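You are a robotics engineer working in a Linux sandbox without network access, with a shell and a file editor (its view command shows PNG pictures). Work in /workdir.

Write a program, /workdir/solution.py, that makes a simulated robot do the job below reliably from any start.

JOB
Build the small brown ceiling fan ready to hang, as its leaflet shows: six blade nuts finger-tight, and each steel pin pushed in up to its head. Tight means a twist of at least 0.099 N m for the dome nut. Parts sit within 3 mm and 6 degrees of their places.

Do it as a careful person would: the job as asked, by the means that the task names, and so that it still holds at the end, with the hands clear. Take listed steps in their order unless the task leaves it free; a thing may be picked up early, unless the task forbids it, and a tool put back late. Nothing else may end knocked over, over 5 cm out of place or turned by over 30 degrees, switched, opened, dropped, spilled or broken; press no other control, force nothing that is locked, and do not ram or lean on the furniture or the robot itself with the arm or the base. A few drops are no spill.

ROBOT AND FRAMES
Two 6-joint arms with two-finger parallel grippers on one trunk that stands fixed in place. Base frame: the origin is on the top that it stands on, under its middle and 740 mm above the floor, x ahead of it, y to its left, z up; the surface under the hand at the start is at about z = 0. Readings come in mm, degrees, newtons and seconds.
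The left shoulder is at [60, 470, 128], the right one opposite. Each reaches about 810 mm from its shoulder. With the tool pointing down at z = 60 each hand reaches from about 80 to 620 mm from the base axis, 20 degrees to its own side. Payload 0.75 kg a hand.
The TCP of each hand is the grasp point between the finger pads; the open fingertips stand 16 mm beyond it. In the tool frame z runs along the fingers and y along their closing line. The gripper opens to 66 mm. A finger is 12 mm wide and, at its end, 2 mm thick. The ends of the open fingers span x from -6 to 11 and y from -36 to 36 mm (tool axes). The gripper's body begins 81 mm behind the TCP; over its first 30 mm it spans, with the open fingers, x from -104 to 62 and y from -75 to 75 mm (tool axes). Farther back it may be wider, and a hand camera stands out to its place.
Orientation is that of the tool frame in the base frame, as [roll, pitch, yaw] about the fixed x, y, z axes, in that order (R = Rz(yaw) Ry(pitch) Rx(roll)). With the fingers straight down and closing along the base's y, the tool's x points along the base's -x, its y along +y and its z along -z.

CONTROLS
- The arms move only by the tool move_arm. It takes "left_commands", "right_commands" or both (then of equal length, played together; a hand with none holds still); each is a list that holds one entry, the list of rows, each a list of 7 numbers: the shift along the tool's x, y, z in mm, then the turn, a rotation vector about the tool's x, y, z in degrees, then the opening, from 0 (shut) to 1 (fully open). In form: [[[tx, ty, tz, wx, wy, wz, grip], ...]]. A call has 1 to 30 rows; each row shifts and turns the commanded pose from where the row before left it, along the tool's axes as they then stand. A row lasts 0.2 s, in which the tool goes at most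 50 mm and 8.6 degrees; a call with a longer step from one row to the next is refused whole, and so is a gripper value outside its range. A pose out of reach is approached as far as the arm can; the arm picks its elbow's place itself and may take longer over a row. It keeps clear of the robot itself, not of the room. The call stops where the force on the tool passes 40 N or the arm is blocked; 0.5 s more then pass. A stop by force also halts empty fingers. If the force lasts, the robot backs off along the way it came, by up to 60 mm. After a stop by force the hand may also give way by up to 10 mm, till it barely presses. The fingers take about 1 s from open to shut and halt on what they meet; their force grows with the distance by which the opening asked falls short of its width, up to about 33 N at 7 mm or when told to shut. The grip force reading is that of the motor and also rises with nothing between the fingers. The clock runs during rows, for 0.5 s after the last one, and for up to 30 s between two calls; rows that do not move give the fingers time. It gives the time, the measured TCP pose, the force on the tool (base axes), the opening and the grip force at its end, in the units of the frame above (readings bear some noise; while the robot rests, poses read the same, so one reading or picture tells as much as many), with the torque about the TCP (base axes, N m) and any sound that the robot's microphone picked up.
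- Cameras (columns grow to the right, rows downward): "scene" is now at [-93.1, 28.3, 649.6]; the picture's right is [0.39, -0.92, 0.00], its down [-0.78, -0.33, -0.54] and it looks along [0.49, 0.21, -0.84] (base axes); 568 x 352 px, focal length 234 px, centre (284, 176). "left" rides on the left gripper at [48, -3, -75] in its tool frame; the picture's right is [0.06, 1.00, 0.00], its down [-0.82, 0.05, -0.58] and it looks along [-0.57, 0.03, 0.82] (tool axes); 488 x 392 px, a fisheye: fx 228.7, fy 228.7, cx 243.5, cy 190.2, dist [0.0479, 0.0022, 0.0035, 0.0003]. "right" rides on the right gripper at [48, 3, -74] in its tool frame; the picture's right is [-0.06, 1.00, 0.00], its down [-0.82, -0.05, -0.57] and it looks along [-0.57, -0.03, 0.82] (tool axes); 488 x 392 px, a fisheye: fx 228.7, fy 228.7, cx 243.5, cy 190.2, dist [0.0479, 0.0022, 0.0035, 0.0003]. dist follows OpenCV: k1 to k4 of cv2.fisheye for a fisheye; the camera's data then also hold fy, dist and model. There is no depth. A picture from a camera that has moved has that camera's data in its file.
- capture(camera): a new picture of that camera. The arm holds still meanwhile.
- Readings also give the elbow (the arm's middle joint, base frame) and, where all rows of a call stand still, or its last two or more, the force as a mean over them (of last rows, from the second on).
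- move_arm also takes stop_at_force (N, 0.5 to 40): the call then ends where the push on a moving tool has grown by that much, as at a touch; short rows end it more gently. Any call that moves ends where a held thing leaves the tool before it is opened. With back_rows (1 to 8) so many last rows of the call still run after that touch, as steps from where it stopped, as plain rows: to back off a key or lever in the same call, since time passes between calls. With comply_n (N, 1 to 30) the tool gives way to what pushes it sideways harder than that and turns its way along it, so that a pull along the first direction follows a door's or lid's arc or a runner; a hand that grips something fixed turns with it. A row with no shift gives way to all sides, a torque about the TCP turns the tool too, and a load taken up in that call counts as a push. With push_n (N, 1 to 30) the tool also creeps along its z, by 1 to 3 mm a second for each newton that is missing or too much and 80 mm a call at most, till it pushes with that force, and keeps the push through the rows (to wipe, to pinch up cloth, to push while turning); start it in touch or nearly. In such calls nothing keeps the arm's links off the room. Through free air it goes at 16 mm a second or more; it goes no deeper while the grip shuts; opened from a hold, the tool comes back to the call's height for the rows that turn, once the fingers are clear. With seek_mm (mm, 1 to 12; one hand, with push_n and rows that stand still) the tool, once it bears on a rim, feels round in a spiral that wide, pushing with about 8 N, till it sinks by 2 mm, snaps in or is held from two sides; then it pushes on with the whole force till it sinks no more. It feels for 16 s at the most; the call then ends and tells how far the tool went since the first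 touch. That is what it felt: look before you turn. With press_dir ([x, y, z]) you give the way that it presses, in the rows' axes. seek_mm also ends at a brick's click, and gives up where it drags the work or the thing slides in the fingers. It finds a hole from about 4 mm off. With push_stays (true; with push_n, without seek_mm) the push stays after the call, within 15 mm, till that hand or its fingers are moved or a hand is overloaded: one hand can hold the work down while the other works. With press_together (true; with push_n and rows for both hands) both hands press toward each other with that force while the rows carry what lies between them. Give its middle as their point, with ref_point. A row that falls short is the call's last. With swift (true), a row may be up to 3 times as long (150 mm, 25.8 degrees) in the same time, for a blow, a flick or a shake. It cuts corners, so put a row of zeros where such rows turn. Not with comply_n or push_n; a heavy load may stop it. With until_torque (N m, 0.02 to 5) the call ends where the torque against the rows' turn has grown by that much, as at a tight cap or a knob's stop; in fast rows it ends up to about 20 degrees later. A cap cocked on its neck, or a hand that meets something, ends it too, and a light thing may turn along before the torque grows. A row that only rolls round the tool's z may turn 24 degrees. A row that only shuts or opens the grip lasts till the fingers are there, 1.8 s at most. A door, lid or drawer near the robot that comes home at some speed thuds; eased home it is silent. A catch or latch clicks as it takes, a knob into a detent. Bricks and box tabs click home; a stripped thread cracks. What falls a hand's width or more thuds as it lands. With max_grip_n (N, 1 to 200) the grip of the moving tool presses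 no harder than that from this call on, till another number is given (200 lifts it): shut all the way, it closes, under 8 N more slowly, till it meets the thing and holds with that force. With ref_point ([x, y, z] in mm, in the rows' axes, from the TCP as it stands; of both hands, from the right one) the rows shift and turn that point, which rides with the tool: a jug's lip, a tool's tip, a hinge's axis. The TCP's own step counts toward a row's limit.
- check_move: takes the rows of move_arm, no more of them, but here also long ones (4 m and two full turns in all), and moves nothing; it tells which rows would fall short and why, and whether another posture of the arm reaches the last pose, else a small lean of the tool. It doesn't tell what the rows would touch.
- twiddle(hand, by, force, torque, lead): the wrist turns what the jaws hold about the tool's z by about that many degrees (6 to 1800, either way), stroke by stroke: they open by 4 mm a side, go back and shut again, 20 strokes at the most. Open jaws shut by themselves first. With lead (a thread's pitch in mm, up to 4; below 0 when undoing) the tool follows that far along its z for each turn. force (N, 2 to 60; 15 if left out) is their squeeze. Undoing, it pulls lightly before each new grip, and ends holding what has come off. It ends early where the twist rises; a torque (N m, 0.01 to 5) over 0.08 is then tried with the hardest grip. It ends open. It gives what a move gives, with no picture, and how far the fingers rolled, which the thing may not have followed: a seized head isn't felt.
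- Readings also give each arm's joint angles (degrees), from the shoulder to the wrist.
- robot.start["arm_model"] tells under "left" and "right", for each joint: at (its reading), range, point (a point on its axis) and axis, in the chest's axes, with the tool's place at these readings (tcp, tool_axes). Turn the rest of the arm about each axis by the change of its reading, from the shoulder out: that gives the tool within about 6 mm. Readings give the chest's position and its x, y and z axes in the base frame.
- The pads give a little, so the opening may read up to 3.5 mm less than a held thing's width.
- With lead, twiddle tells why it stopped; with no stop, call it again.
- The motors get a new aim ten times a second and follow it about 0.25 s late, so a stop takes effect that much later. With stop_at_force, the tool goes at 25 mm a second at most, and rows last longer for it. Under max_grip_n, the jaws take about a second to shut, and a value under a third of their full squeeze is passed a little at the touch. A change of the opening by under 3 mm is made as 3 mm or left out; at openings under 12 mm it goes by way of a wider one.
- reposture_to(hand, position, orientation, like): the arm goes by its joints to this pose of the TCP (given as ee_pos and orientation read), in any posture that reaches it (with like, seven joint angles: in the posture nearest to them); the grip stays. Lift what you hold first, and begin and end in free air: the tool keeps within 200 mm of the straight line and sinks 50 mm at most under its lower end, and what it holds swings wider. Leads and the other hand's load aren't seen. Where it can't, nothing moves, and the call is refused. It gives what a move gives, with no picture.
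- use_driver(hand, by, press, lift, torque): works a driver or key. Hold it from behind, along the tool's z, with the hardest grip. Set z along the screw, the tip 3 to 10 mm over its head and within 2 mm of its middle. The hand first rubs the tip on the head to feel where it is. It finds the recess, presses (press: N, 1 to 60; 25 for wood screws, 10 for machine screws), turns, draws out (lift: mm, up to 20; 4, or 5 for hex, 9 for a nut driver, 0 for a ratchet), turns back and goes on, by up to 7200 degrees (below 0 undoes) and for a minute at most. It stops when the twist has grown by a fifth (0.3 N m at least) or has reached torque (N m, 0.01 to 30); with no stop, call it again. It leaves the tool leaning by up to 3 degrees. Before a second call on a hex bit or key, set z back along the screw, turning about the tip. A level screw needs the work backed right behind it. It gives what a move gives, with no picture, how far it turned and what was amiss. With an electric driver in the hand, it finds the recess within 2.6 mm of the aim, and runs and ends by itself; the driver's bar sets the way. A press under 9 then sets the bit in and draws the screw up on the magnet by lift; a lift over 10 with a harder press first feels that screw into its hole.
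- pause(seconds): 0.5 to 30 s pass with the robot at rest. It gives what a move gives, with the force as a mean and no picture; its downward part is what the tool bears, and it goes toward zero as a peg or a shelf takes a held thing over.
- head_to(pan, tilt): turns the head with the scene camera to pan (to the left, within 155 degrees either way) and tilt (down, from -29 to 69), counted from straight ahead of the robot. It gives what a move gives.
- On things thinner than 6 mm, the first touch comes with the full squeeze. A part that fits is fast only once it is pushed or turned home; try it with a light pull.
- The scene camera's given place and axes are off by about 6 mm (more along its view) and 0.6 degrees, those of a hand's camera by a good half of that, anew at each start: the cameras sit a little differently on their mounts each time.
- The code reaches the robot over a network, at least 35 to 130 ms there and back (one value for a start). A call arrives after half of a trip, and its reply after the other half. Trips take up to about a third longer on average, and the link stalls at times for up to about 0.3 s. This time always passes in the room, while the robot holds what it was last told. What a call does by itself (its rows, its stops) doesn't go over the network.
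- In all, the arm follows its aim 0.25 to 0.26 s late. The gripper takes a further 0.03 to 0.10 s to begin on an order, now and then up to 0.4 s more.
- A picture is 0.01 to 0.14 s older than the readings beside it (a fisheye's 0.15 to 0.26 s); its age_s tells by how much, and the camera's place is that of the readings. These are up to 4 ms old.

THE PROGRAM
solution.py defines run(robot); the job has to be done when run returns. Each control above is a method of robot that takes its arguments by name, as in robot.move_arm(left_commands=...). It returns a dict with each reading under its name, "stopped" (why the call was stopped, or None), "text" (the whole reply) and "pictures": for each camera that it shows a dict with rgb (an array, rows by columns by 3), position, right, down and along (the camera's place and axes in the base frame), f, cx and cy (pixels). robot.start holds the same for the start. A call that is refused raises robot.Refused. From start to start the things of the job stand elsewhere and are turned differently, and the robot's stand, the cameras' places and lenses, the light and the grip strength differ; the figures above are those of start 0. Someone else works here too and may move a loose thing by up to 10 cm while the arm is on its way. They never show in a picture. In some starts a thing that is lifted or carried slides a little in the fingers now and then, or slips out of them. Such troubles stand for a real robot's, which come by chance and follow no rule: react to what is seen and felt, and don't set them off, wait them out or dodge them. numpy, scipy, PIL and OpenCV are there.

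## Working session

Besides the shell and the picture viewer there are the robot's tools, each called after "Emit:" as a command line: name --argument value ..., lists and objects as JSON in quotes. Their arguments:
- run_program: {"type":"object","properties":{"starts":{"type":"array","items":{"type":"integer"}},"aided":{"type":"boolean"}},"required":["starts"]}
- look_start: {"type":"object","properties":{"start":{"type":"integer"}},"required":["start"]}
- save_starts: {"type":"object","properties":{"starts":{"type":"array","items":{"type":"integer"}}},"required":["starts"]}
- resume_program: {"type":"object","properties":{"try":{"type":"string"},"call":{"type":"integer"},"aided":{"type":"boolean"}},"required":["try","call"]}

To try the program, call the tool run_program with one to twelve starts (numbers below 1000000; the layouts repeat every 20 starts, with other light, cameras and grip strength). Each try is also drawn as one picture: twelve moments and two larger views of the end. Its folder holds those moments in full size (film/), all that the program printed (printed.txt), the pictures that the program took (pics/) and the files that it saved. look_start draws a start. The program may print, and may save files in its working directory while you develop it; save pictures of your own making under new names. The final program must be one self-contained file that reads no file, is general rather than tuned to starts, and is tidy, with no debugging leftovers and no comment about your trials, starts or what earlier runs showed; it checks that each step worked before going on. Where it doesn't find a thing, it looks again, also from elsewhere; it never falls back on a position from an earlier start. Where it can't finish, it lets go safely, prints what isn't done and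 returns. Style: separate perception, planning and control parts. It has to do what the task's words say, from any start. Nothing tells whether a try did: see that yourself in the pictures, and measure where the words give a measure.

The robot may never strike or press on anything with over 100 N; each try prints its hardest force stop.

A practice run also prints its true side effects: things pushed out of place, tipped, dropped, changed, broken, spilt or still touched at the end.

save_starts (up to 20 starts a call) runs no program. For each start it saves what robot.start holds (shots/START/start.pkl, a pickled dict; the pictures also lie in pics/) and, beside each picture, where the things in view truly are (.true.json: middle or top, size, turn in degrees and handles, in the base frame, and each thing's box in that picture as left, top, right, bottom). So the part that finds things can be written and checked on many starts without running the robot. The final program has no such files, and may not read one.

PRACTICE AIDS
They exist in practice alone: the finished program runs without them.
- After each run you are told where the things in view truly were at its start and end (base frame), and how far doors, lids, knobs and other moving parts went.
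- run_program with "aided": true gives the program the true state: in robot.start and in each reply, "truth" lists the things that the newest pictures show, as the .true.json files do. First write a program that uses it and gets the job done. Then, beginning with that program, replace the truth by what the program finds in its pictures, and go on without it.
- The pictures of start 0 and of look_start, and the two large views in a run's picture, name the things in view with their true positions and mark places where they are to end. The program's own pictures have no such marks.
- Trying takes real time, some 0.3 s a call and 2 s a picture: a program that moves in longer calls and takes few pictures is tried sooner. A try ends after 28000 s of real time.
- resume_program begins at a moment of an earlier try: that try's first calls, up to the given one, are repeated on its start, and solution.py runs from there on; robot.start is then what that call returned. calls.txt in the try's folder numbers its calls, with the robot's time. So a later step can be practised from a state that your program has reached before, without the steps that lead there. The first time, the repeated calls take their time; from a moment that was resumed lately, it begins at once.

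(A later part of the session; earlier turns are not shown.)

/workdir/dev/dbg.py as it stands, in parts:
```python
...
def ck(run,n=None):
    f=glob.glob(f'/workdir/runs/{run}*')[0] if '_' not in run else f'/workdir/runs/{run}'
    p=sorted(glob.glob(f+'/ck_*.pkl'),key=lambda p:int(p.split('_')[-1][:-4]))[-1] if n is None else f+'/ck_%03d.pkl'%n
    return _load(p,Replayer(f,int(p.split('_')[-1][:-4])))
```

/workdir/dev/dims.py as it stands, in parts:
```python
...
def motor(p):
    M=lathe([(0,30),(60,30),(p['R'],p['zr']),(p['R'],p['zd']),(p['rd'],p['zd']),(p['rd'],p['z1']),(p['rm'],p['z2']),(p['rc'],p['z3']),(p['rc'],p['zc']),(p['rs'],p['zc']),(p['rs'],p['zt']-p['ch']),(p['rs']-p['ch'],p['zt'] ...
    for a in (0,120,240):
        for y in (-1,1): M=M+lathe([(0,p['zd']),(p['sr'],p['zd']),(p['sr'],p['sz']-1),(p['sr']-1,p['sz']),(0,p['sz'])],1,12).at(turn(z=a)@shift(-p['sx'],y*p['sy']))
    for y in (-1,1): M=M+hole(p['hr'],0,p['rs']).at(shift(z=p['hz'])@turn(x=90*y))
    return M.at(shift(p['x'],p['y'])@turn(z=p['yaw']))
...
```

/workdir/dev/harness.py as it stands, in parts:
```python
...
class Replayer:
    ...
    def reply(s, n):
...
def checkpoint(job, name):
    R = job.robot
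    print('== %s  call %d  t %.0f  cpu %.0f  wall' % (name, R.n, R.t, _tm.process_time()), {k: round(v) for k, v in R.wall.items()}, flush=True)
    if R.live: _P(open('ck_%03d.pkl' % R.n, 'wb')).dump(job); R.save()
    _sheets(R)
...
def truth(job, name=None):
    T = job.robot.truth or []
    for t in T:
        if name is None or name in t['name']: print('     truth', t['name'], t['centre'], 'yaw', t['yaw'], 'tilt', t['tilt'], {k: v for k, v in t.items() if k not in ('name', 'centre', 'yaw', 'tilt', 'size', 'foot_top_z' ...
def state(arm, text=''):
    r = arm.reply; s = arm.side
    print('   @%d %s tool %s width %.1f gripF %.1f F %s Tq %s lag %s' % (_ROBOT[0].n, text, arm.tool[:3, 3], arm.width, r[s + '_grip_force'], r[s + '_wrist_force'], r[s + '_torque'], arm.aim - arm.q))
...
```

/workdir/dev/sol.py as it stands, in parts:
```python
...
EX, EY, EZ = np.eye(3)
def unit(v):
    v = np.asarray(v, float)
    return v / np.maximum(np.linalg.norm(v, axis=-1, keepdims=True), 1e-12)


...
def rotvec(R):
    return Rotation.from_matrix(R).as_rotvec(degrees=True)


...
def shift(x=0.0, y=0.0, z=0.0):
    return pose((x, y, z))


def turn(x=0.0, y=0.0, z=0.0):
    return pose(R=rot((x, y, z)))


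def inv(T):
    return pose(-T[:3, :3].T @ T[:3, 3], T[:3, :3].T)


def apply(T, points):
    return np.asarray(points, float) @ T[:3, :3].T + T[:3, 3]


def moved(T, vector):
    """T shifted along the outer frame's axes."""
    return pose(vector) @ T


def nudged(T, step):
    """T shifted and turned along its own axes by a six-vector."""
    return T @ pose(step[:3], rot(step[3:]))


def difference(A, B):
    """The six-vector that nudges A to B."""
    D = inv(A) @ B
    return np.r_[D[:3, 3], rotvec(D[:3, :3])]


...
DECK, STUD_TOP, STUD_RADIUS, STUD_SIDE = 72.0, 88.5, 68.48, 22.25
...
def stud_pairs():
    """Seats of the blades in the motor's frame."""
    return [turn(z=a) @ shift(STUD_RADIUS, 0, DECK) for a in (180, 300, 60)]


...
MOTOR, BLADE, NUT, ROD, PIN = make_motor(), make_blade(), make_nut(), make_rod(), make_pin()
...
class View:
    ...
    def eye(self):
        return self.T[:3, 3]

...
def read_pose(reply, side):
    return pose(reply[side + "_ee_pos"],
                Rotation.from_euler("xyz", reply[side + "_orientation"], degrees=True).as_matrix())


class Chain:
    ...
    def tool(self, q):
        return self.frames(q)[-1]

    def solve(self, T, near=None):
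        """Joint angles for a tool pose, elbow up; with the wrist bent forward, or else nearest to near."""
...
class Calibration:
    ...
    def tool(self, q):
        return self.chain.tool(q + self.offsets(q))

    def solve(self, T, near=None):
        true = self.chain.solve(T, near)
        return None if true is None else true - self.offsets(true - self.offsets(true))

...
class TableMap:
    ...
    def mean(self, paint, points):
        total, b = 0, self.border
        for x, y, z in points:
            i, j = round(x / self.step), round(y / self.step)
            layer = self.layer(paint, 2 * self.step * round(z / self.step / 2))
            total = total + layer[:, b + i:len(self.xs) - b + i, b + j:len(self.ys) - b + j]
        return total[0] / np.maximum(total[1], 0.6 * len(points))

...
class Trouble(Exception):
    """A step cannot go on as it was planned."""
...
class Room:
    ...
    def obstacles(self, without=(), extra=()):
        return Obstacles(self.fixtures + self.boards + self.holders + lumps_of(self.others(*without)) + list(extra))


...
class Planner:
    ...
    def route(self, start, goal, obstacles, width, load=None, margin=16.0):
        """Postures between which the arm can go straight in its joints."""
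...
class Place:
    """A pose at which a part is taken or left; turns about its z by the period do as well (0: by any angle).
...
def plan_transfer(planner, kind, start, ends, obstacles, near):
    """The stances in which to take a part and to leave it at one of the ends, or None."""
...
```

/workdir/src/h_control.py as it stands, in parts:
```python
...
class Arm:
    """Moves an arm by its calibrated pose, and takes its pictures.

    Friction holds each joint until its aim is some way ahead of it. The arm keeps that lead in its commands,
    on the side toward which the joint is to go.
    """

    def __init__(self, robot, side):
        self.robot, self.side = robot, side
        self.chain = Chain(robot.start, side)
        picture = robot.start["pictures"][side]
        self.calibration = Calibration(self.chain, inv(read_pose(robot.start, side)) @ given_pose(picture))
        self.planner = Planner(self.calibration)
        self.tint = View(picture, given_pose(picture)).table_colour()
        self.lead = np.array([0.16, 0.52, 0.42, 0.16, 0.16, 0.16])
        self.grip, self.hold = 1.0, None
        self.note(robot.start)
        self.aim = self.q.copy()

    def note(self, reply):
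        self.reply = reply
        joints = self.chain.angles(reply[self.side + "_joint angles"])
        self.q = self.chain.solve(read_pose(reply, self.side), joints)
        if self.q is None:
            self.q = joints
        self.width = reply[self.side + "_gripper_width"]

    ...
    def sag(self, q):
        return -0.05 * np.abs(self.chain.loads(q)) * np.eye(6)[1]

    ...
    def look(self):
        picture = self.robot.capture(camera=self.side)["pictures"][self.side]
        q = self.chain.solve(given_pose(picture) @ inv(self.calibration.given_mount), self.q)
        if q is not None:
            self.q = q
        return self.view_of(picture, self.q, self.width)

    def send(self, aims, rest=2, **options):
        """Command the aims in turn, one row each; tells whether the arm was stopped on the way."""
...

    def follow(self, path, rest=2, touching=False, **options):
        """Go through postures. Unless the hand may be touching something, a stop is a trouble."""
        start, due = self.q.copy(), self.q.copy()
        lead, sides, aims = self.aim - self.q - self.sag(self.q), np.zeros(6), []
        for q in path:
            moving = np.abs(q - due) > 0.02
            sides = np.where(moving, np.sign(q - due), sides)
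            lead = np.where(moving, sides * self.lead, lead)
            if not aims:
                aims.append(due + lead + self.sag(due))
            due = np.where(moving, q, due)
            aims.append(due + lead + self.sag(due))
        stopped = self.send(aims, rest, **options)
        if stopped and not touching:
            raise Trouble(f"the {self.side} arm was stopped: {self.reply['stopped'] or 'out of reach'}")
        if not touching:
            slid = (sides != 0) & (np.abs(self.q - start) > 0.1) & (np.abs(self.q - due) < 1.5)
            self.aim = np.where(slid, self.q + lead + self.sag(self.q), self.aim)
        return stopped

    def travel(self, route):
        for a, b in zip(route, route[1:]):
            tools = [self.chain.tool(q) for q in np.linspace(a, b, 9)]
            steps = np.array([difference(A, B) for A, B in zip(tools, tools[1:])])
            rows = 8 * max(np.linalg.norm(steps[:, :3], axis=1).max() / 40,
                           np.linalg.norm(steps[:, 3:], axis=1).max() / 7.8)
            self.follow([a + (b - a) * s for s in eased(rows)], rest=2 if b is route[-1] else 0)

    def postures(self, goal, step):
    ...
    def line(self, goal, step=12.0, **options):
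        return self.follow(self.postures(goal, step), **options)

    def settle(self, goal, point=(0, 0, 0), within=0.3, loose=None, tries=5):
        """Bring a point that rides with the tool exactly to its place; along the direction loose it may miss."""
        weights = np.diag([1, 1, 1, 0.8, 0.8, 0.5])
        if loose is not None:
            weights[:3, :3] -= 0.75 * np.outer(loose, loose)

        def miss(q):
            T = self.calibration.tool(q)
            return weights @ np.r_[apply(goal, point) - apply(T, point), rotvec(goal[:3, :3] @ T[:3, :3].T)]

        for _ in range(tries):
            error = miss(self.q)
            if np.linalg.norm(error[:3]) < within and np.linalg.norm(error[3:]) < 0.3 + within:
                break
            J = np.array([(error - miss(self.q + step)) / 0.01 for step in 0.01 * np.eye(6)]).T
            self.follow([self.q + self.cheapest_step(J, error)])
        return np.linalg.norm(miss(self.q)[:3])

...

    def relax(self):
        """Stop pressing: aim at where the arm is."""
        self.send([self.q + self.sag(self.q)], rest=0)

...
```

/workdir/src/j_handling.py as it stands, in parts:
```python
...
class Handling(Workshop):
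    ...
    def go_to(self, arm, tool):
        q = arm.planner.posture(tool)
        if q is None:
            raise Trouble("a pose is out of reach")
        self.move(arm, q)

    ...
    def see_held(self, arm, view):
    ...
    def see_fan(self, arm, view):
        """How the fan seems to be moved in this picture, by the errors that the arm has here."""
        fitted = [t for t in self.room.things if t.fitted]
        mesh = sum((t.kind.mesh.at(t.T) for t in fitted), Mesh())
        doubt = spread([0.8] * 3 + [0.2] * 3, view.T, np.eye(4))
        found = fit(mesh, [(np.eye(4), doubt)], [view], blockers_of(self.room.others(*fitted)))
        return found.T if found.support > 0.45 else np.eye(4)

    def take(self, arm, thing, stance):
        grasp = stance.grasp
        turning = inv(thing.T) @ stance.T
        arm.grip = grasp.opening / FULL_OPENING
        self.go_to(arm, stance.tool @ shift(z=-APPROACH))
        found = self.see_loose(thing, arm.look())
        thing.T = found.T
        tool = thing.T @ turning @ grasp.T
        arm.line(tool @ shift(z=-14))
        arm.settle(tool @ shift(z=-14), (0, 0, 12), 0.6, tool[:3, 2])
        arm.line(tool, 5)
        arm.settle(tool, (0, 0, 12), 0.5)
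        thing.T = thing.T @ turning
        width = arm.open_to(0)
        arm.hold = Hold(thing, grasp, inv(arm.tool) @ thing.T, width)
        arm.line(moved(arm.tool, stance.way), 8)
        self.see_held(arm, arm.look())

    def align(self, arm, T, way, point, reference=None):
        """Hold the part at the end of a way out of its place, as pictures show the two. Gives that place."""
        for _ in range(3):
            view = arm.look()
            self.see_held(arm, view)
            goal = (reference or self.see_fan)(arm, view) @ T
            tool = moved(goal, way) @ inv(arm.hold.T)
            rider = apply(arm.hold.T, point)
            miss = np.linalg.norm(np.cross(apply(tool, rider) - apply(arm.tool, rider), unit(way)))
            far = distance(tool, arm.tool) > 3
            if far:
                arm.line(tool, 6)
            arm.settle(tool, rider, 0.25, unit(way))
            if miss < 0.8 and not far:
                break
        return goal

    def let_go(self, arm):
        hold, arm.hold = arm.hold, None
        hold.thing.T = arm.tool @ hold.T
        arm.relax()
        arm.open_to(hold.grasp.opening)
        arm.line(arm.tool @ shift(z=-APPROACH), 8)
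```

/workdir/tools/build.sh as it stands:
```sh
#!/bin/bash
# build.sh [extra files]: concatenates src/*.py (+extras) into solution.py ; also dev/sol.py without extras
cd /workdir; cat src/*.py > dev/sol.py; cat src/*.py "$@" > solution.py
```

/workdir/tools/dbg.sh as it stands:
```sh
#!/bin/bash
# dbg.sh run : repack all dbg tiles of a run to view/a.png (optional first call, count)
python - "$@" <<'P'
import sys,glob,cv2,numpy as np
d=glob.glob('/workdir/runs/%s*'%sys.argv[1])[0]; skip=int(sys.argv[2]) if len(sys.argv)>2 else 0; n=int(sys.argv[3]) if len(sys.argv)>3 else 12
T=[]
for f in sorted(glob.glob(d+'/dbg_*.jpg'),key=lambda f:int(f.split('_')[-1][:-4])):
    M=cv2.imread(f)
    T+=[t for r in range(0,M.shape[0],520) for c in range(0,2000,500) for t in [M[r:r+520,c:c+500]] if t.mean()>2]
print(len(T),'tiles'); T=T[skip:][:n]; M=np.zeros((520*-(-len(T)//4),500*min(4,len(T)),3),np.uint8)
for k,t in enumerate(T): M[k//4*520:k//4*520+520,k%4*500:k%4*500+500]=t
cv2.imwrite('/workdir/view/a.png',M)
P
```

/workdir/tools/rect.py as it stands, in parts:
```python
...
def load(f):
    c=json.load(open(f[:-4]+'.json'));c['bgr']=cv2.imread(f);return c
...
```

Emit:
resume_program --try "011_start0" --call 72 --aided true

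```text
start 0: the program ran to its end; ended at 188 s after 45 calls; force stops 0; side effects: none; picture: runs/013_start0/film.png
truly, at the start (base frame, mm): short fan blade middle [310.0, -4.0, 8.0], turned -1.0 degrees; short fan blade middle [344.0, -115.0, 8.0], turned 2.0 degrees; short fan blade middle [482.0, -231.0, 8.0], turned -1.0 degrees; down rod middle [385.0, 490.0, 105.0], turned -90.0 degrees; steel pin middle [440.0, 410.0, 15.0], turned -177.0 degrees; bell canopy middle [220.0, 323.0, 33.0], turned -90.0 degrees; trim ring middle [355.0, 342.0, 6.0], turned -76.0 degrees; cup canopy middle [261.0, 456.0, 27.0], turned -79.0 degrees; shackle middle [380.0, 401.0, 31.0], turned -59.0 degrees; steel pin middle [480.0, 410.0, 15.0], turned -3.0 degrees; rubber reel middle [430.0, 335.0, 23.0], turned 0.0 degrees; steel pin middle [520.0, 410.0, 15.0], turned -177.0 degrees; dome nut middle [393.0, 209.0, 8.0], turned -83.0 degrees; dome nut middle [468.0, 296.0, 8.0], turned -92.0 degrees; dome nut middle [497.0, 230.0, 8.0], turned -88.0 degrees; dome nut middle [474.0, 196.0, 8.0], turned -126.0 degrees
truly, at the end (base frame, mm): short fan blade middle [157.0, 150.0, 66.0], turned 180.0 degrees; short fan blade middle [344.0, -115.0, 8.0], turned 2.0 degrees; short fan blade middle [482.0, -231.0, 8.0], turned -1.0 degrees; down rod middle [385.0, 490.0, 105.0], turned -90.0 degrees; bell canopy middle [220.0, 323.0, 33.0], turned -90.0 degrees; trim ring middle [355.0, 342.0, 6.0], turned -76.0 degrees; cup canopy middle [261.0, 456.0, 27.0], turned -79.0 degrees; shackle middle [380.0, 401.0, 31.0], turned -59.0 degrees; steel pin middle [520.0, 410.0, 15.0], turned -177.0 degrees; dome nut middle [468.0, 296.0, 8.0],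 turned -92.0 degrees; dome nut middle [497.0, 230.0, 8.0], turned -88.0 degrees; dome nut middle [474.0, 196.0, 8.0], turned -126.0 degrees; dome nut middle [407.0, 90.0, 8.0], turned -67.0 degrees; studded fan motor middle [335.0, 150.0, 84.0], turned -90.0 degrees; red lead middle [295.0, -522.0, 3.0]; black lead middle [295.0, -400.0, 3.0]
a 0 [ 0.33  0.03  0.42  0.31 -0.23  0.06]
a 1 [ 0.37  0.09  0.55  0.29 -0.17  0.12]
a 2 [ 0.28  0.07  0.55  0.36 -0.16  0.03]
a 3 [ 0.17  0.06  0.28  0.38  0.24 -0.08]
a 4 [0.22 0.2  0.36 0.35 0.06 0.19]
a 5 [0.3  0.26 0.38 0.31 0.01 0.29]
a 6 [ 0.25  0.21  0.42  0.33 -0.09 -0.15]
a 7 [ 0.28  0.13  0.47  0.37 -0.29 -0.02]
a 8 [ 0.04  0.29  0.44  0.41 -0.08 -0.25]
a 9 [ 0.28  0.25  0.52  0.38 -0.08  0.  ]
a mean [ 0.25  0.16  0.44  0.35 -0.08  0.02] sd [0.09 0.09 0.08 0.04 0.15 0.15]
pause [ 0.04  0.05  0.02 -0.04  0.07 -0.05]
b 0 [ 0.09  0.21  0.57  0.48 -0.08 -0.2 ]
b 1 [ 0.23  0.23  0.55  0.54 -0.09 -0.06]
b 2 [ 0.02  0.27  0.48  0.66  0.   -0.27]
b 3 [0.43 0.4  0.2  0.16 0.22 0.22]
b 4 [0.28 0.26 0.32 0.27 0.31 0.06]
b 5 [0.28 0.19 0.43 0.42 0.21 0.05]
b 6 [ 0.19  0.28  0.31  0.48  0.21 -0.04]
b 7 [ 0.16  0.44  0.19  0.51  0.3  -0.06]
b 8 [ 0.2   0.23  0.51  0.46  0.   -0.09]
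b 9 [ 0.12  0.32  0.51  0.62  0.06 -0.3 ]
b mean [ 0.2   0.28  0.41  0.46  0.11 -0.07] sd [0.11 0.08 0.13 0.14 0.15 0.15]
pause [-0.04  0.02  0.14  0.1   0.   -0.06]
c 0 [ 0.29  0.14  0.58  0.32 -0.04  0.32]
c 1 [ 0.3   0.28  0.57  0.21 -0.1   0.16]
c 2 [ 0.18  0.21  0.43  0.51  0.07 -0.19]
c 3 [0.41 0.31 0.33 0.16 0.19 0.19]
c 4 [0.41 0.23 0.37 0.27 0.29 0.19]
c 5 [0.26 0.12 0.53 0.32 0.01 0.05]
c 6 [0.49 0.19 0.44 0.2  0.1  0.21]
c 7 [0.37 0.26 0.33 0.31 0.23 0.18]
c 8 [ 0.16  0.33  0.4   0.46  0.02 -0.14]
c 9 [ 0.13  0.41  0.34  0.52 -0.02 -0.06]
c mean [0.3  0.25 0.43 0.33 0.07 0.09] sd [0.11 0.08 0.09 0.12 0.12 0.16]
pause [-0.02  0.21 -0.03  0.01  0.04 -0.03]
d 0 [ 0.06 -1.05 -0.09 -0.02 -0.65 -0.16]
d 1 [-0.09 -0.94 -0.39  0.14 -0.3  -0.33]
d 2 [ 0.11 -0.92 -0.36 -0.12 -0.3  -0.07]
d 3 [ 0.02 -0.85 -0.31  0.09 -0.17 -0.19]
d 4 [-0.12 -1.15 -0.09  0.21 -0.61 -0.34]
d 5 [ 0.02 -1.08 -0.09  0.   -0.54 -0.05]
d 6 [-0.12 -1.1   0.12  0.24 -0.62 -0.32]
d 7 [ 0.02 -1.09  0.03  0.11 -0.67 -0.15]
d 8 [ 0.02 -0.96 -0.21  0.21 -0.49 -0.26]
d 9 [ 0.   -0.85 -0.46  0.04 -0.35 -0.14]
d mean [-0.01 -1.   -0.19  0.09 -0.47 -0.2 ] sd [0.07 0.1  0.18 0.11 0.17 0.1 ]
pause [-0.02 -0.03 -0.16 -0.02 -0.03 -0.03]
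calls 117 t 187.7 cpu 0 {'move_arm': 43, 'pause': 5}
```

```bash
cd /workdir && cat > /tmp/a.py <<'E'
exec(open('/workdir/dev/dbg.py').read())
import re
job=ck('011'); arm=job.left; ch=arm.chain
L=pickle.load(open('/workdir/runs/013_start0/log.pkl','rb'))
q0=ch.solve(read_pose(L[74][2],'left'),arm.q)
for name in 'abcd':
    lags=np.array([[float(x) for x in re.findall(r'-?\d+\.\d*',l.split('[')[1])] for l in open('/workdir/runs/013_start0/printed.txt') if re.match(name+r' \d',l)])
    D=np.array([difference(ch.tool(q0),ch.tool(q0-l)) for l in lags]); print(name,'mean',D.mean(0),'sd',D.std(0)); print(D-D.mean(0))
E
python /tmp/a.py
```

```text
a mean [-1.7   2.69 -3.2  -0.62 -0.06  0.18] sd [0.44 0.34 0.68 0.14 0.07 0.11]
[[-0.53 -0.29  0.9   0.28 -0.12  0.04]
 [-0.35  0.44 -0.13  0.07  0.02  0.03]
 [-0.05  0.35 -0.03  0.05 -0.04  0.02]
 [ 0.62  0.23  1.41 -0.07  0.01  0.  ]
 [ 0.22 -0.    0.15 -0.09  0.05 -0.2 ]
 [-0.16  0.04 -0.31 -0.1   0.09 -0.22]
 [-0.02 -0.18 -0.21 -0.01  0.03  0.17]
 [-0.49 -0.38  0.03  0.17 -0.12  0.06]
 [ 0.88 -0.59 -0.84 -0.14  0.02  0.05]
 [-0.13  0.38 -0.97 -0.16  0.06  0.05]]
b mean [-1.56  3.11 -3.81 -0.92 -0.01  0.2 ] sd [0.34 0.31 0.46 0.09 0.13 0.05]
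[[ 0.57 -0.18 -0.41  0.08 -0.06  0.02]
 [-0.43  0.2  -0.41  0.06 -0.13  0.01]
 [ 0.33 -0.23 -0.33 -0.05 -0.19 -0.01]
 [-0.64 -0.41  0.4   0.13  0.25 -0.01]
 [ 0.31  0.18  0.6   0.02  0.2  -0.02]
 [-0.05  0.61  0.46 -0.    0.04 -0.03]
 [-0.04 -0.08  0.52 -0.01 -0.02 -0.05]
 [-0.14 -0.42  0.15 -0.13  0.02 -0.06]
 [ 0.04  0.09 -0.21  0.06 -0.03  0.02]
 [ 0.05  0.25 -0.78 -0.15 -0.09  0.13]]
c mean [-1.7   3.18 -3.71 -0.82  0.07  0.17] sd [0.28 0.44 0.44 0.07 0.11 0.1 ]
[[ 0.24  0.26 -0.1   0.07 -0.03 -0.24]
 [ 0.32 -0.21 -0.9   0.06  0.1  -0.04]
 [ 0.11 -0.03  0.22 -0.05 -0.17  0.13]
 [-0.13 -0.06  0.16  0.02  0.17  0.04]
 [-0.17  0.64  0.44 -0.09  0.11  0.02]
 [ 0.4   0.14  0.27  0.09 -0.04  0.  ]
 [-0.55  0.47  0.34  0.08  0.09  0.09]
 [-0.27  0.23  0.46 -0.05  0.04 -0.02]
 [ 0.15 -0.53 -0.35 -0.06 -0.11  0.07]
 [-0.1  -0.92 -0.54 -0.07 -0.17 -0.05]]
d mean [-0.94 -1.47  6.97  1.4  -0.89  0.15] sd [0.32 0.46 0.49 0.12 0.12 0.05]
[[-0.12 -0.13 -0.18  0.17  0.02  0.05]
 [ 0.11 -0.49  0.68 -0.05 -0.03  0.03]
 [-0.11 -0.25  0.44  0.04  0.21  0.03]
 [ 0.03  0.41 -0.24 -0.28  0.16  0.02]
 [ 0.27 -0.08  0.41  0.11 -0.2   0.  ]
 [ 0.24  0.14  0.01  0.09  0.05 -0.11]
 [ 0.58  0.76 -0.95 -0.12 -0.1  -0.02]
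 [-0.05  0.42 -0.54  0.06 -0.06 -0.02]
 [-0.61  0.1  -0.11 -0.05 -0.11  0.06]
 [-0.34 -0.89  0.49  0.03  0.04 -0.05]]
```

```bash
cd /workdir && python - <<'E'
s=open('src/h_control.py').read()
s=s.replace('''    on the side toward which the joint is to go.
    """
''','''    on the side toward which the joint is to go. A joint at rest breaks loose with a jerk, so it is given a short
    run before it has to stop exactly.
    """

    LEAD, RUN, SCATTER = np.array([0.14, 0.58, 0.35, 0.14, 0.18, 0.12]), 0.5, 0.11
''')
s=s.replace("        self.lead = np.array([0.16, 0.52, 0.42, 0.16, 0.16, 0.16])\n","")
a=s.index("    def follow("); b=s.index("    def travel(")
s=s[:a]+'''    def follow(self, path, rest=1, touching=False, **options):
        """Go through postures. Unless the hand may be touching something, a stop is a trouble."""
        path = np.vstack([self.q, path])
        spans = np.ptp(path, axis=0)
        due, sides, aims = path[0], np.zeros(6), []
        for q in path[1:]:
            moving = (np.abs(q - due) > 0.02) & (spans > 0.12)
            sides = np.where(moving, np.sign(q - due), sides)
            if not aims:
                aims.append(due + sides * self.LEAD + self.sag(due))
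            due = np.where(moving, q, due)
            aims.append(due + sides * self.LEAD + self.sag(due))
        stopped = self.send(aims, rest, **options)
        if stopped and not touching:
            raise Trouble(f"the {self.side} arm was stopped: {self.reply['stopped'] or 'out of reach'}")
        if not touching:
            trust = np.where(np.abs(self.q - due) < 1.5, 0.6 * (spans > 0.4) + 0.4 * (spans.max() > 8), 0)
            self.aim = self.aim + trust * (sides != 0) * (self.q - due)
        return stopped

'''+s[b:]
a=s.index("    def settle("); b=s.index("    def relax(")
s=s[:a]+'''    def settle(self, goal, point, away, within=0.5, tries=4):
        """Bring a point that rides with the tool to its place, always from the side away. Along that it may miss."""
        weights = np.diag([1, 1, 1, 0.8, 0.8, 0.5])
        weights[:3, :3] -= 0.7 * np.outer(unit(away), unit(away))

        def miss(q):
            T = self.calibration.tool(q)
            return weights @ np.r_[apply(goal, point) - apply(T, point), rotvec(goal[:3, :3] @ T[:3, :3].T)]

        for k in range(tries):
            error = miss(self.q)
            if np.linalg.norm(error[:3]) < within * (1 + 0.15 * k) and np.linalg.norm(error[3:]) < 0.4 + within:
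                break
            J = np.array([(error - miss(self.q + step)) / 0.01 for step in 0.01 * np.eye(6)]).T
            step = self.cheapest_step(J, error)
            outward = unit(away) @ J[:3]
            sides = np.where(np.abs(outward) > 0.3, -np.sign(outward), np.sign(step))
            start = np.where((step != 0) & (step * sides < self.RUN), step - sides * self.RUN, 0)
            self.follow([self.q + start, self.q + start, self.q + step][0 if start.any() else 2:])
        return np.linalg.norm(miss(self.q)[:3])

    def cheapest_step(self, J, error):
        """The joints' step against an error. A joint stays put if its friction would add more error than it saves."""
        best = (np.inf, None)
        for chosen in list(itertools.product((False, True), repeat=6))[1:]:
            k, step = np.array(chosen), np.zeros(6)
            step[k] = np.linalg.solve(J[:, k].T @ J[:, k] + 0.01 * np.eye(k.sum()), J[:, k].T @ error)
            cost = ((error - J @ step) ** 2).sum() + ((J[:, k] * self.SCATTER) ** 2).sum()
            best = min(best, (cost, step), key=lambda pair: pair[0])
        return best[1]

'''+s[b:]
s=s.replace("rest=2 if b is route[-1] else 0","rest=1 if b is route[-1] else 0")
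open('src/h_control.py','w').write(s)

s=open('src/j_handling.py').read()
s=s.replace('''        arm.line(tool @ shift(z=-14))
        arm.settle(tool @ shift(z=-14), (0, 0, 12), 0.6, tool[:3, 2])
        arm.line(tool, 5)
        arm.settle(tool, (0, 0, 12), 0.5)
''','''        arm.line(tool @ shift(z=-4), 9)
        arm.settle(tool @ shift(z=-4), (0, 0, 12), -tool[:3, 2], 0.6)
        arm.line(arm.tool @ shift(z=difference(arm.tool, tool)[2]), 3, touching=True)
''')
a=s.index("    def align("); b=s.index("    def let_go(")
s=s[:a]+'''    def align(self, arm, T, way, reference=None):
        """Hold the part at the end of a way out of its place, as pictures show the two. Gives that place."""
        for _ in range(3):
            view = arm.look()
            self.see_held(arm, view)
            goal = (reference or self.see_fan)(arm, view) @ T
            step = difference(arm.tool, moved(goal, way) @ inv(arm.hold.T))
            if np.linalg.norm(step[:3]) < 6 and np.linalg.norm(step[3:]) < 3:
                break
            arm.line(nudged(arm.tool, step))
        return goal

    def poise(self, arm, goal, way, point):
        """Stop the held part short of its place by that way, with a point of it exactly in line."""
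        tool = moved(goal, way) @ inv(arm.hold.T)
        arm.line(tool, 7)
        return arm.settle(tool, apply(arm.hold.T, point), way)

    def advance(self, arm, goal, way, step=3.0):
        """Go straight on till the held part would be that way from its place. Gives the distance left to it."""
        def left():
            return ((arm.tool @ arm.hold.T)[:3, 3] - goal[:3, 3]) @ unit(way[0])
        arm.line(moved(arm.tool, unit(way[0]) * (way[1] - left())), step, touching=True)
        return left()

'''+s[b:]
open('src/j_handling.py','w').write(s)
E
cat > dev/x1.py <<'E'
RESUME = ('011_start0', 72)
def experiment(R, job):
    arm=job.left; room=job.room; M=job.motor.T
    blade=[t for t in room.things if t.kind is BLADE and t.fitted][0]
    seat=M@stud_pairs()[0]
    blade.T=seat@shift(19.5)@turn(y=9)@shift(-19.5)
    nut=min((t for t in room.things if t.kind is NUT),key=lambda t:-t.T[1,3])
    place=Place(seat@shift(0,STUD_SIDE,14),0,25*EZ)
    a,b=plan_transfer(arm.planner,NUT,Place(nut.T,60),[place],room.obstacles([nut]),arm.q)
    job.take(arm,nut,a); state(arm,'taken'); truth(job,'nut'); print(arm.hold.T, nut.middle)
    job.go_to(arm,moved(b.T,b.way)@inv(arm.hold.T))
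    goal=job.align(arm,b.T,b.way); state(arm,'aligned'); truth(job,'nut')
    job.poise(arm,goal,5*EZ,(0,0,0)); state(arm,'poised'); print(difference(goal,arm.tool@arm.hold.T))
    v=arm.look(); job.see_held(arm,v); job.see_fan(arm,v); truth(job,'nut')
    job.goal=goal
    checkpoint(job,'nut poised')
    print(job.advance(arm,goal,(EZ,-3))); state(arm); print(difference(goal,arm.tool@arm.hold.T))
    v=arm.look(); job.see_held(arm,v); truth(job,'nut')
    checkpoint(job,'nut down')
    for k in range(2):
        arm.note(R.twiddle(hand='left',by=1800,lead=1.25,torque=0.15)); state(arm,'twiddled'); print(R.t)
        v=arm.look(); job.see_fan(arm,v); truth(job,'nut'); truth(job,'blade')
        checkpoint(job,'twiddled')
E
tools/build.sh dev/harness.py dev/x1.py
```

```text
(no output)
```

Emit:
resume_program --try "011_start0" --call 72 --aided true

```text
start 0: the program ran to its end; ended at 304 s after 24 calls; force stops 0; side effects: none; picture: runs/014_start0/film.png
truly, at the start (base frame, mm): short fan blade middle [310.0, -4.0, 8.0], turned -1.0 degrees; short fan blade middle [344.0, -115.0, 8.0], turned 2.0 degrees; short fan blade middle [482.0, -231.0, 8.0], turned -1.0 degrees; down rod middle [385.0, 490.0, 105.0], turned -90.0 degrees; steel pin middle [440.0, 410.0, 15.0], turned -177.0 degrees; bell canopy middle [220.0, 323.0, 33.0], turned -90.0 degrees; trim ring middle [355.0, 342.0, 6.0], turned -76.0 degrees; cup canopy middle [261.0, 456.0, 27.0], turned -79.0 degrees; shackle middle [380.0, 401.0, 31.0], turned -59.0 degrees; steel pin middle [480.0, 410.0, 15.0], turned -3.0 degrees; rubber reel middle [430.0, 335.0, 23.0], turned 0.0 degrees; steel pin middle [520.0, 410.0, 15.0], turned -177.0 degrees; dome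 nut middle [393.0, 209.0, 8.0], turned -83.0 degrees; dome nut middle [468.0, 296.0, 8.0], turned -92.0 degrees; dome nut middle [497.0, 230.0, 8.0], turned -88.0 degrees; dome nut middle [474.0, 196.0, 8.0], turned -126.0 degrees
truly, at the end (base frame, mm): short fan blade middle [157.0, 134.0, 67.0], turned -173.0 degrees; short fan blade middle [344.0, -115.0, 8.0], turned 2.0 degrees; short fan blade middle [482.0, -231.0, 8.0], turned -1.0 degrees; down rod middle [385.0, 490.0, 105.0], turned -90.0 degrees; bell canopy middle [220.0, 323.0, 33.0], turned -90.0 degrees; trim ring middle [355.0, 342.0, 6.0], turned -76.0 degrees; cup canopy middle [261.0, 456.0, 27.0], turned -79.0 degrees; shackle middle [380.0, 401.0, 31.0], turned -59.0 degrees; rubber reel middle [430.0, 335.0, 23.0], turned 0.0 degrees; dome nut middle [268.0, 124.0, 91.0], turned -54.0 degrees; dome nut middle [497.0, 230.0, 8.0], turned -88.0 degrees; dome nut middle [474.0, 196.0, 8.0], turned -126.0 degrees; dome nut middle [407.0, 90.0, 8.0], turned -67.0 degrees; studded fan motor middle [333.0, 155.0, 84.0], turned -83.0 degrees; red lead middle [295.0, -522.0, 3.0]; black lead middle [295.0, -400.0, 3.0]
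 yaw -95.0 tilt 0 {}
== nut poised  call 90  t 159  cpu 2  wall {'move_arm': 24, 'capture': 6}
5.630951344351772
   @91  tool [274.24 126.27 103.93] width 12.2 gripF 32.8 F [-3.3, 6.3, 20.3] Tq [0.17, -0.01, 0.0] lag [-0.15  0.93  1.    0.13 -1.01 -0.02]
[-0.41  0.49  5.63  0.26 -4.99  0.21]
   #92 see_held s0.69 n69 c0.76  moved(tool axes) [ 0.22  0.13 -0.72 -0.18  0.5  -0.04]
     truth dome nut [267.0, 127.0, 94.0] yaw -119.0 tilt 0 {}
     truth dome nut [497.0, 230.0, 8.0] yaw -88.0 tilt 0 {}
     truth dome nut [474.0, 196.0, 8.0] yaw -126.0 tilt 0 {}
     truth dome nut [407.0, 90.0, 8.0] yaw -67.0 tilt 0 {}
     truth dome nut [508.0, 48.0, 8.0] yaw -95.0 tilt 0 {}
== nut down  call 92  t 162  cpu 2  wall {'move_arm': 26, 'capture': 7}
   #93 twiddle: fingers rolled: 480.0 | strokes: 4
   @93 twiddled tool [275.2  125.12 108.28] width 65.5 gripF 0.2 F [2.1, -3.7, -1.4] Tq [0.05, 0.07, 0.02] lag [  -0.23    0.36    2.69    0.24   -2.99 -126.84]
229.6
   #94 see_fan s0.25 n367 c0.04  moved(tool axes) [-1.68  1.72 -0.43 -0.26 -0.37 -0.1 ]
     truth dome nut [269.0, 123.0, 92.0] yaw 115.0 tilt 0 {}
     truth dome nut [497.0, 230.0, 8.0] yaw -88.0 tilt 0 {}
     truth dome nut [474.0, 196.0, 8.0] yaw -126.0 tilt 0 {}
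     truth dome nut [407.0, 90.0, 8.0] yaw -67.0 tilt 0 {}
     truth short fan blade [158.0, 131.0, 67.0] yaw -172.0 tilt 9 {}
     truth short fan blade [344.0, -115.0, 8.0] yaw 2.0 tilt 0 {}
     truth short fan blade [482.0, -231.0, 8.0] yaw -1.0 tilt 0 {}
== twiddled  call 94  t 230  cpu 2  wall {'move_arm': 26, 'capture': 9, 'twiddle': 52}
   #95 twiddle: fingers rolled: 530.0 | strokes: 4
   @95 twiddled tool [275.79 124.44 104.27] width 66.1 gripF 0.0 F [-0.1, 0.8, -1.3] Tq [-0.01, -0.02, 0.0] lag [  -0.35   -0.      2.43    0.46   -2.31 -115.16]
303.5
   #96 see_fan s0.17 n341 c0.13  moved(tool axes) [ 0.45 -0.89  0.11  0.13 -0.17 -0.05]
     truth dome nut [268.0, 124.0, 91.0] yaw -54.0 tilt 0 {}
     truth dome nut [497.0, 230.0, 8.0] yaw -88.0 tilt 0 {}
     truth dome nut [474.0, 196.0, 8.0] yaw -126.0 tilt 0 {}
     truth dome nut [407.0, 90.0, 8.0] yaw -67.0 tilt 0 {}
     truth short fan blade [157.0, 134.0, 67.0] yaw -173.0 tilt 8 {}
     truth short fan blade [344.0, -115.0, 8.0] yaw 2.0 tilt 0 {}
     truth short fan blade [482.0, -231.0, 8.0] yaw -1.0 tilt 0 {}
== twiddled  call 96  t 304  cpu 2  wall {'move_arm': 26, 'capture': 11, 'twiddle': 121}
calls 96 t 303.5 cpu 2 {'move_arm': 26, 'capture': 11, 'twiddle': 121}
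```

```bash
cd /workdir; cat runs/014_start0/printed.txt | cut -c1-700; tools/dbg.sh 014
```

```text
   #75 see_loose s0.73 n89 c0.82  moved(tool axes) [ 0.45 -1.71 -0.06  0.01  0.15  4.05]
   settle 0 calls -> 0.49
   #80 see_held s0.89 n64 c0.76  moved(tool axes) [ 0.29  0.32 -0.86 -0.96 -4.25  0.2 ]
   @80 taken tool [473.71 297.82  60.36] width 12.2 gripF 32.6 F [0.9, -0.3, -3.3] Tq [-0.07, -0.09, 0.01] lag [ 0.01 -1.05 -0.41  0.12  0.09  0.02]
     truth dome nut [393.0, 209.0, 8.0] yaw -83.0 tilt 0 {}
     truth dome nut [468.0, 297.0, 50.0] yaw -93.0 tilt 0 {}
     truth dome nut [497.0, 230.0, 8.0] yaw -88.0 tilt 0 {}
     truth dome nut [474.0, 196.0, 8.0] yaw -126.0 tilt 0 {}
[[-1.   -0.    0.07  0.68]
 [-0.01  1.   -0.02  0.42]
 [-0.07 -0.02 -1.   16.44]
 [ 0.    0.    0.    1.  ]] [473.38 298.99  51.4 ]
   #84 see_held s0.81 n61 c0.71  moved(tool axes) [ 1.18  0.12 -2.65 -0.04 -0.1   0.31]
   #84 see_fan s0.83 n524 c0.43  moved(tool axes) [-0.14  0.35 -0.34  0.04 -0.06  0.12]
   @84 aligned tool [272.17 126.55 129.27] width 12.2 gripF 33.5 F [0.1, -0.8, 2.7] Tq [0.1, 0.08, -0.01] lag [-0.09  0.21  0.27  0.26 -0.23 -0.13]
     truth dome nut [265.0, 126.0, 118.0] yaw -118.0 tilt 4 {}
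     truth dome nut [497.0, 230.0, 8.0] yaw -88.0 tilt 0 {}
     truth dome nut [474.0, 196.0, 8.0] yaw -126.0 tilt 0 {}
     truth dome nut [407.0, 90.0, 8.0] yaw -67.0 tilt 0 {}
     truth dome nut [508.0, 48.0, 8.0] yaw -95.0 tilt 0 {}
   settle 4 calls -> 0.73
   @89 poised tool [274.24 126.96 105.19] width 11.9 gripF 33.1 F [0.6, -1.1, 4.2] Tq [0.16, 0.03, -0.01] lag [-0.13 -0.37 -0.05 -0.12  0.08  0.06]
[-0.62  0.36  5.23  0.16  0.14 -0.07]
   #90 see_held s0.72 n65 c0.75  moved(tool axes) [ 0.66  0.14 -1.96 -0.03 -4.53 -0.06]
   #90 see_fan s0.76 n431 c0.34  moved(tool axes) [-0.71 -0.12 -0.56  0.2  -0.02 -0.06]
     truth dome nut [267.0, 127.0, 94.0] yaw -119.0 tilt 0 {}
     truth dome nut [497.0, 230.0, 8.0] yaw -88.0 tilt 0 {}
     truth dome nut [474.0, 196.0, 8.0] yaw -126.0 tilt 0 {}
     truth dome nut [407.0, 90.0, 8.0] yaw -67.0 tilt 0 {}
     truth dome nut [508.0, 48.0, 8.0] yaw -95.0 tilt 0 {}
== nut poised  call 90  t 159  cpu 2  wall {'move_arm': 24, 'capture': 6}
5.630951344351772
   @91  tool [274.24 126.27 103.93] width 12.2 gripF 32.8 F [-3.3, 6.3, 20.3] Tq [0.17, -0.01, 0.0] lag [-0.15  0.93  1.    0.13 -1.01 -0.02]
[-0.41  0.49  5.63  0.26 -4.99  0.21]
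   #92 see_held s0.69 n69 c0.76  moved(tool axes) [ 0.22  0.13 -0.72 -0.18  0.5  -0.04]
     truth dome nut [267.0, 127.0, 94.0] yaw -119.0 tilt 0 {}
     truth dome nut [497.0, 230.0, 8.0] yaw -88.0 tilt 0 {}
     truth dome nut [474.0, 196.0, 8.0] yaw -126.0 tilt 0 {}
     truth dome nut [407.0, 90.0, 8.0] yaw -67.0 tilt 0 {}
     truth dome nut [508.0, 48.0, 8.0] yaw -95.0 tilt 0 {}
== nut down  call 92  t 162  cpu 2  wall {'move_arm': 26, 'capture': 7}
   #93 twiddle: fingers rolled: 480.0 | strokes: 4
   @93 twiddled tool [275.2  125.12 108.28] width 65.5 gripF 0.2 F [2.1, -3.7, -1.4] Tq [0.05, 0.07, 0.02] lag [  -0.23    0.36    2.69    0.24   -2.99 -126.84]
229.6
   #94 see_fan s0.25 n367 c0.04  moved(tool axes) [-1.68  1.72 -0.43 -0.26 -0.37 -0.1 ]
     truth dome nut [269.0, 123.0, 92.0] yaw 115.0 tilt 0 {}
     truth dome nut [497.0, 230.0, 8.0] yaw -88.0 tilt 0 {}
     truth dome nut [474.0, 196.0, 8.0] yaw -126.0 tilt 0 {}
     truth dome nut [407.0, 90.0, 8.0] yaw -67.0 tilt 0 {}
     truth short fan blade [158.0, 131.0, 67.0] yaw -172.0 tilt 9 {}
     truth short fan blade [344.0, -115.0, 8.0] yaw 2.0 tilt 0 {}
     truth short fan blade [482.0, -231.0, 8.0] yaw -1.0 tilt 0 {}
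== twiddled  call 94  t 230  cpu 2  wall {'move_arm': 26, 'capture': 9, 'twiddle': 52}
   #95 twiddle: fingers rolled: 530.0 | strokes: 4
   @95 twiddled tool [275.79 124.44 104.27] width 66.1 gripF 0.0 F [-0.1, 0.8, -1.3] Tq [-0.01, -0.02, 0.0] lag [  -0.35   -0.      2.43    0.46   -2.31 -115.16]
303.5
   #96 see_fan s0.17 n341 c0.13  moved(tool axes) [ 0.45 -0.89  0.11  0.13 -0.17 -0.05]
     truth dome nut [268.0, 124.0, 91.0] yaw -54.0 tilt 0 {}
     truth dome nut [497.0, 230.0, 8.0] yaw -88.0 tilt 0 {}
     truth dome nut [474.0, 196.0, 8.0] yaw -126.0 tilt 0 {}
     truth dome nut [407.0, 90.0, 8.0] yaw -67.0 tilt 0 {}
     truth short fan blade [157.0, 134.0, 67.0] yaw -173.0 tilt 8 {}
     truth short fan blade [344.0, -115.0, 8.0] yaw 2.0 tilt 0 {}
     truth short fan blade [482.0, -231.0, 8.0] yaw -1.0 tilt 0 {}
== twiddled  call 96  t 304  cpu 2  wall {'move_arm': 26, 'capture': 11, 'twiddle': 121}
calls 96 t 303.5 cpu 2 {'move_arm': 26, 'capture': 11, 'twiddle': 121}
7 tiles
```

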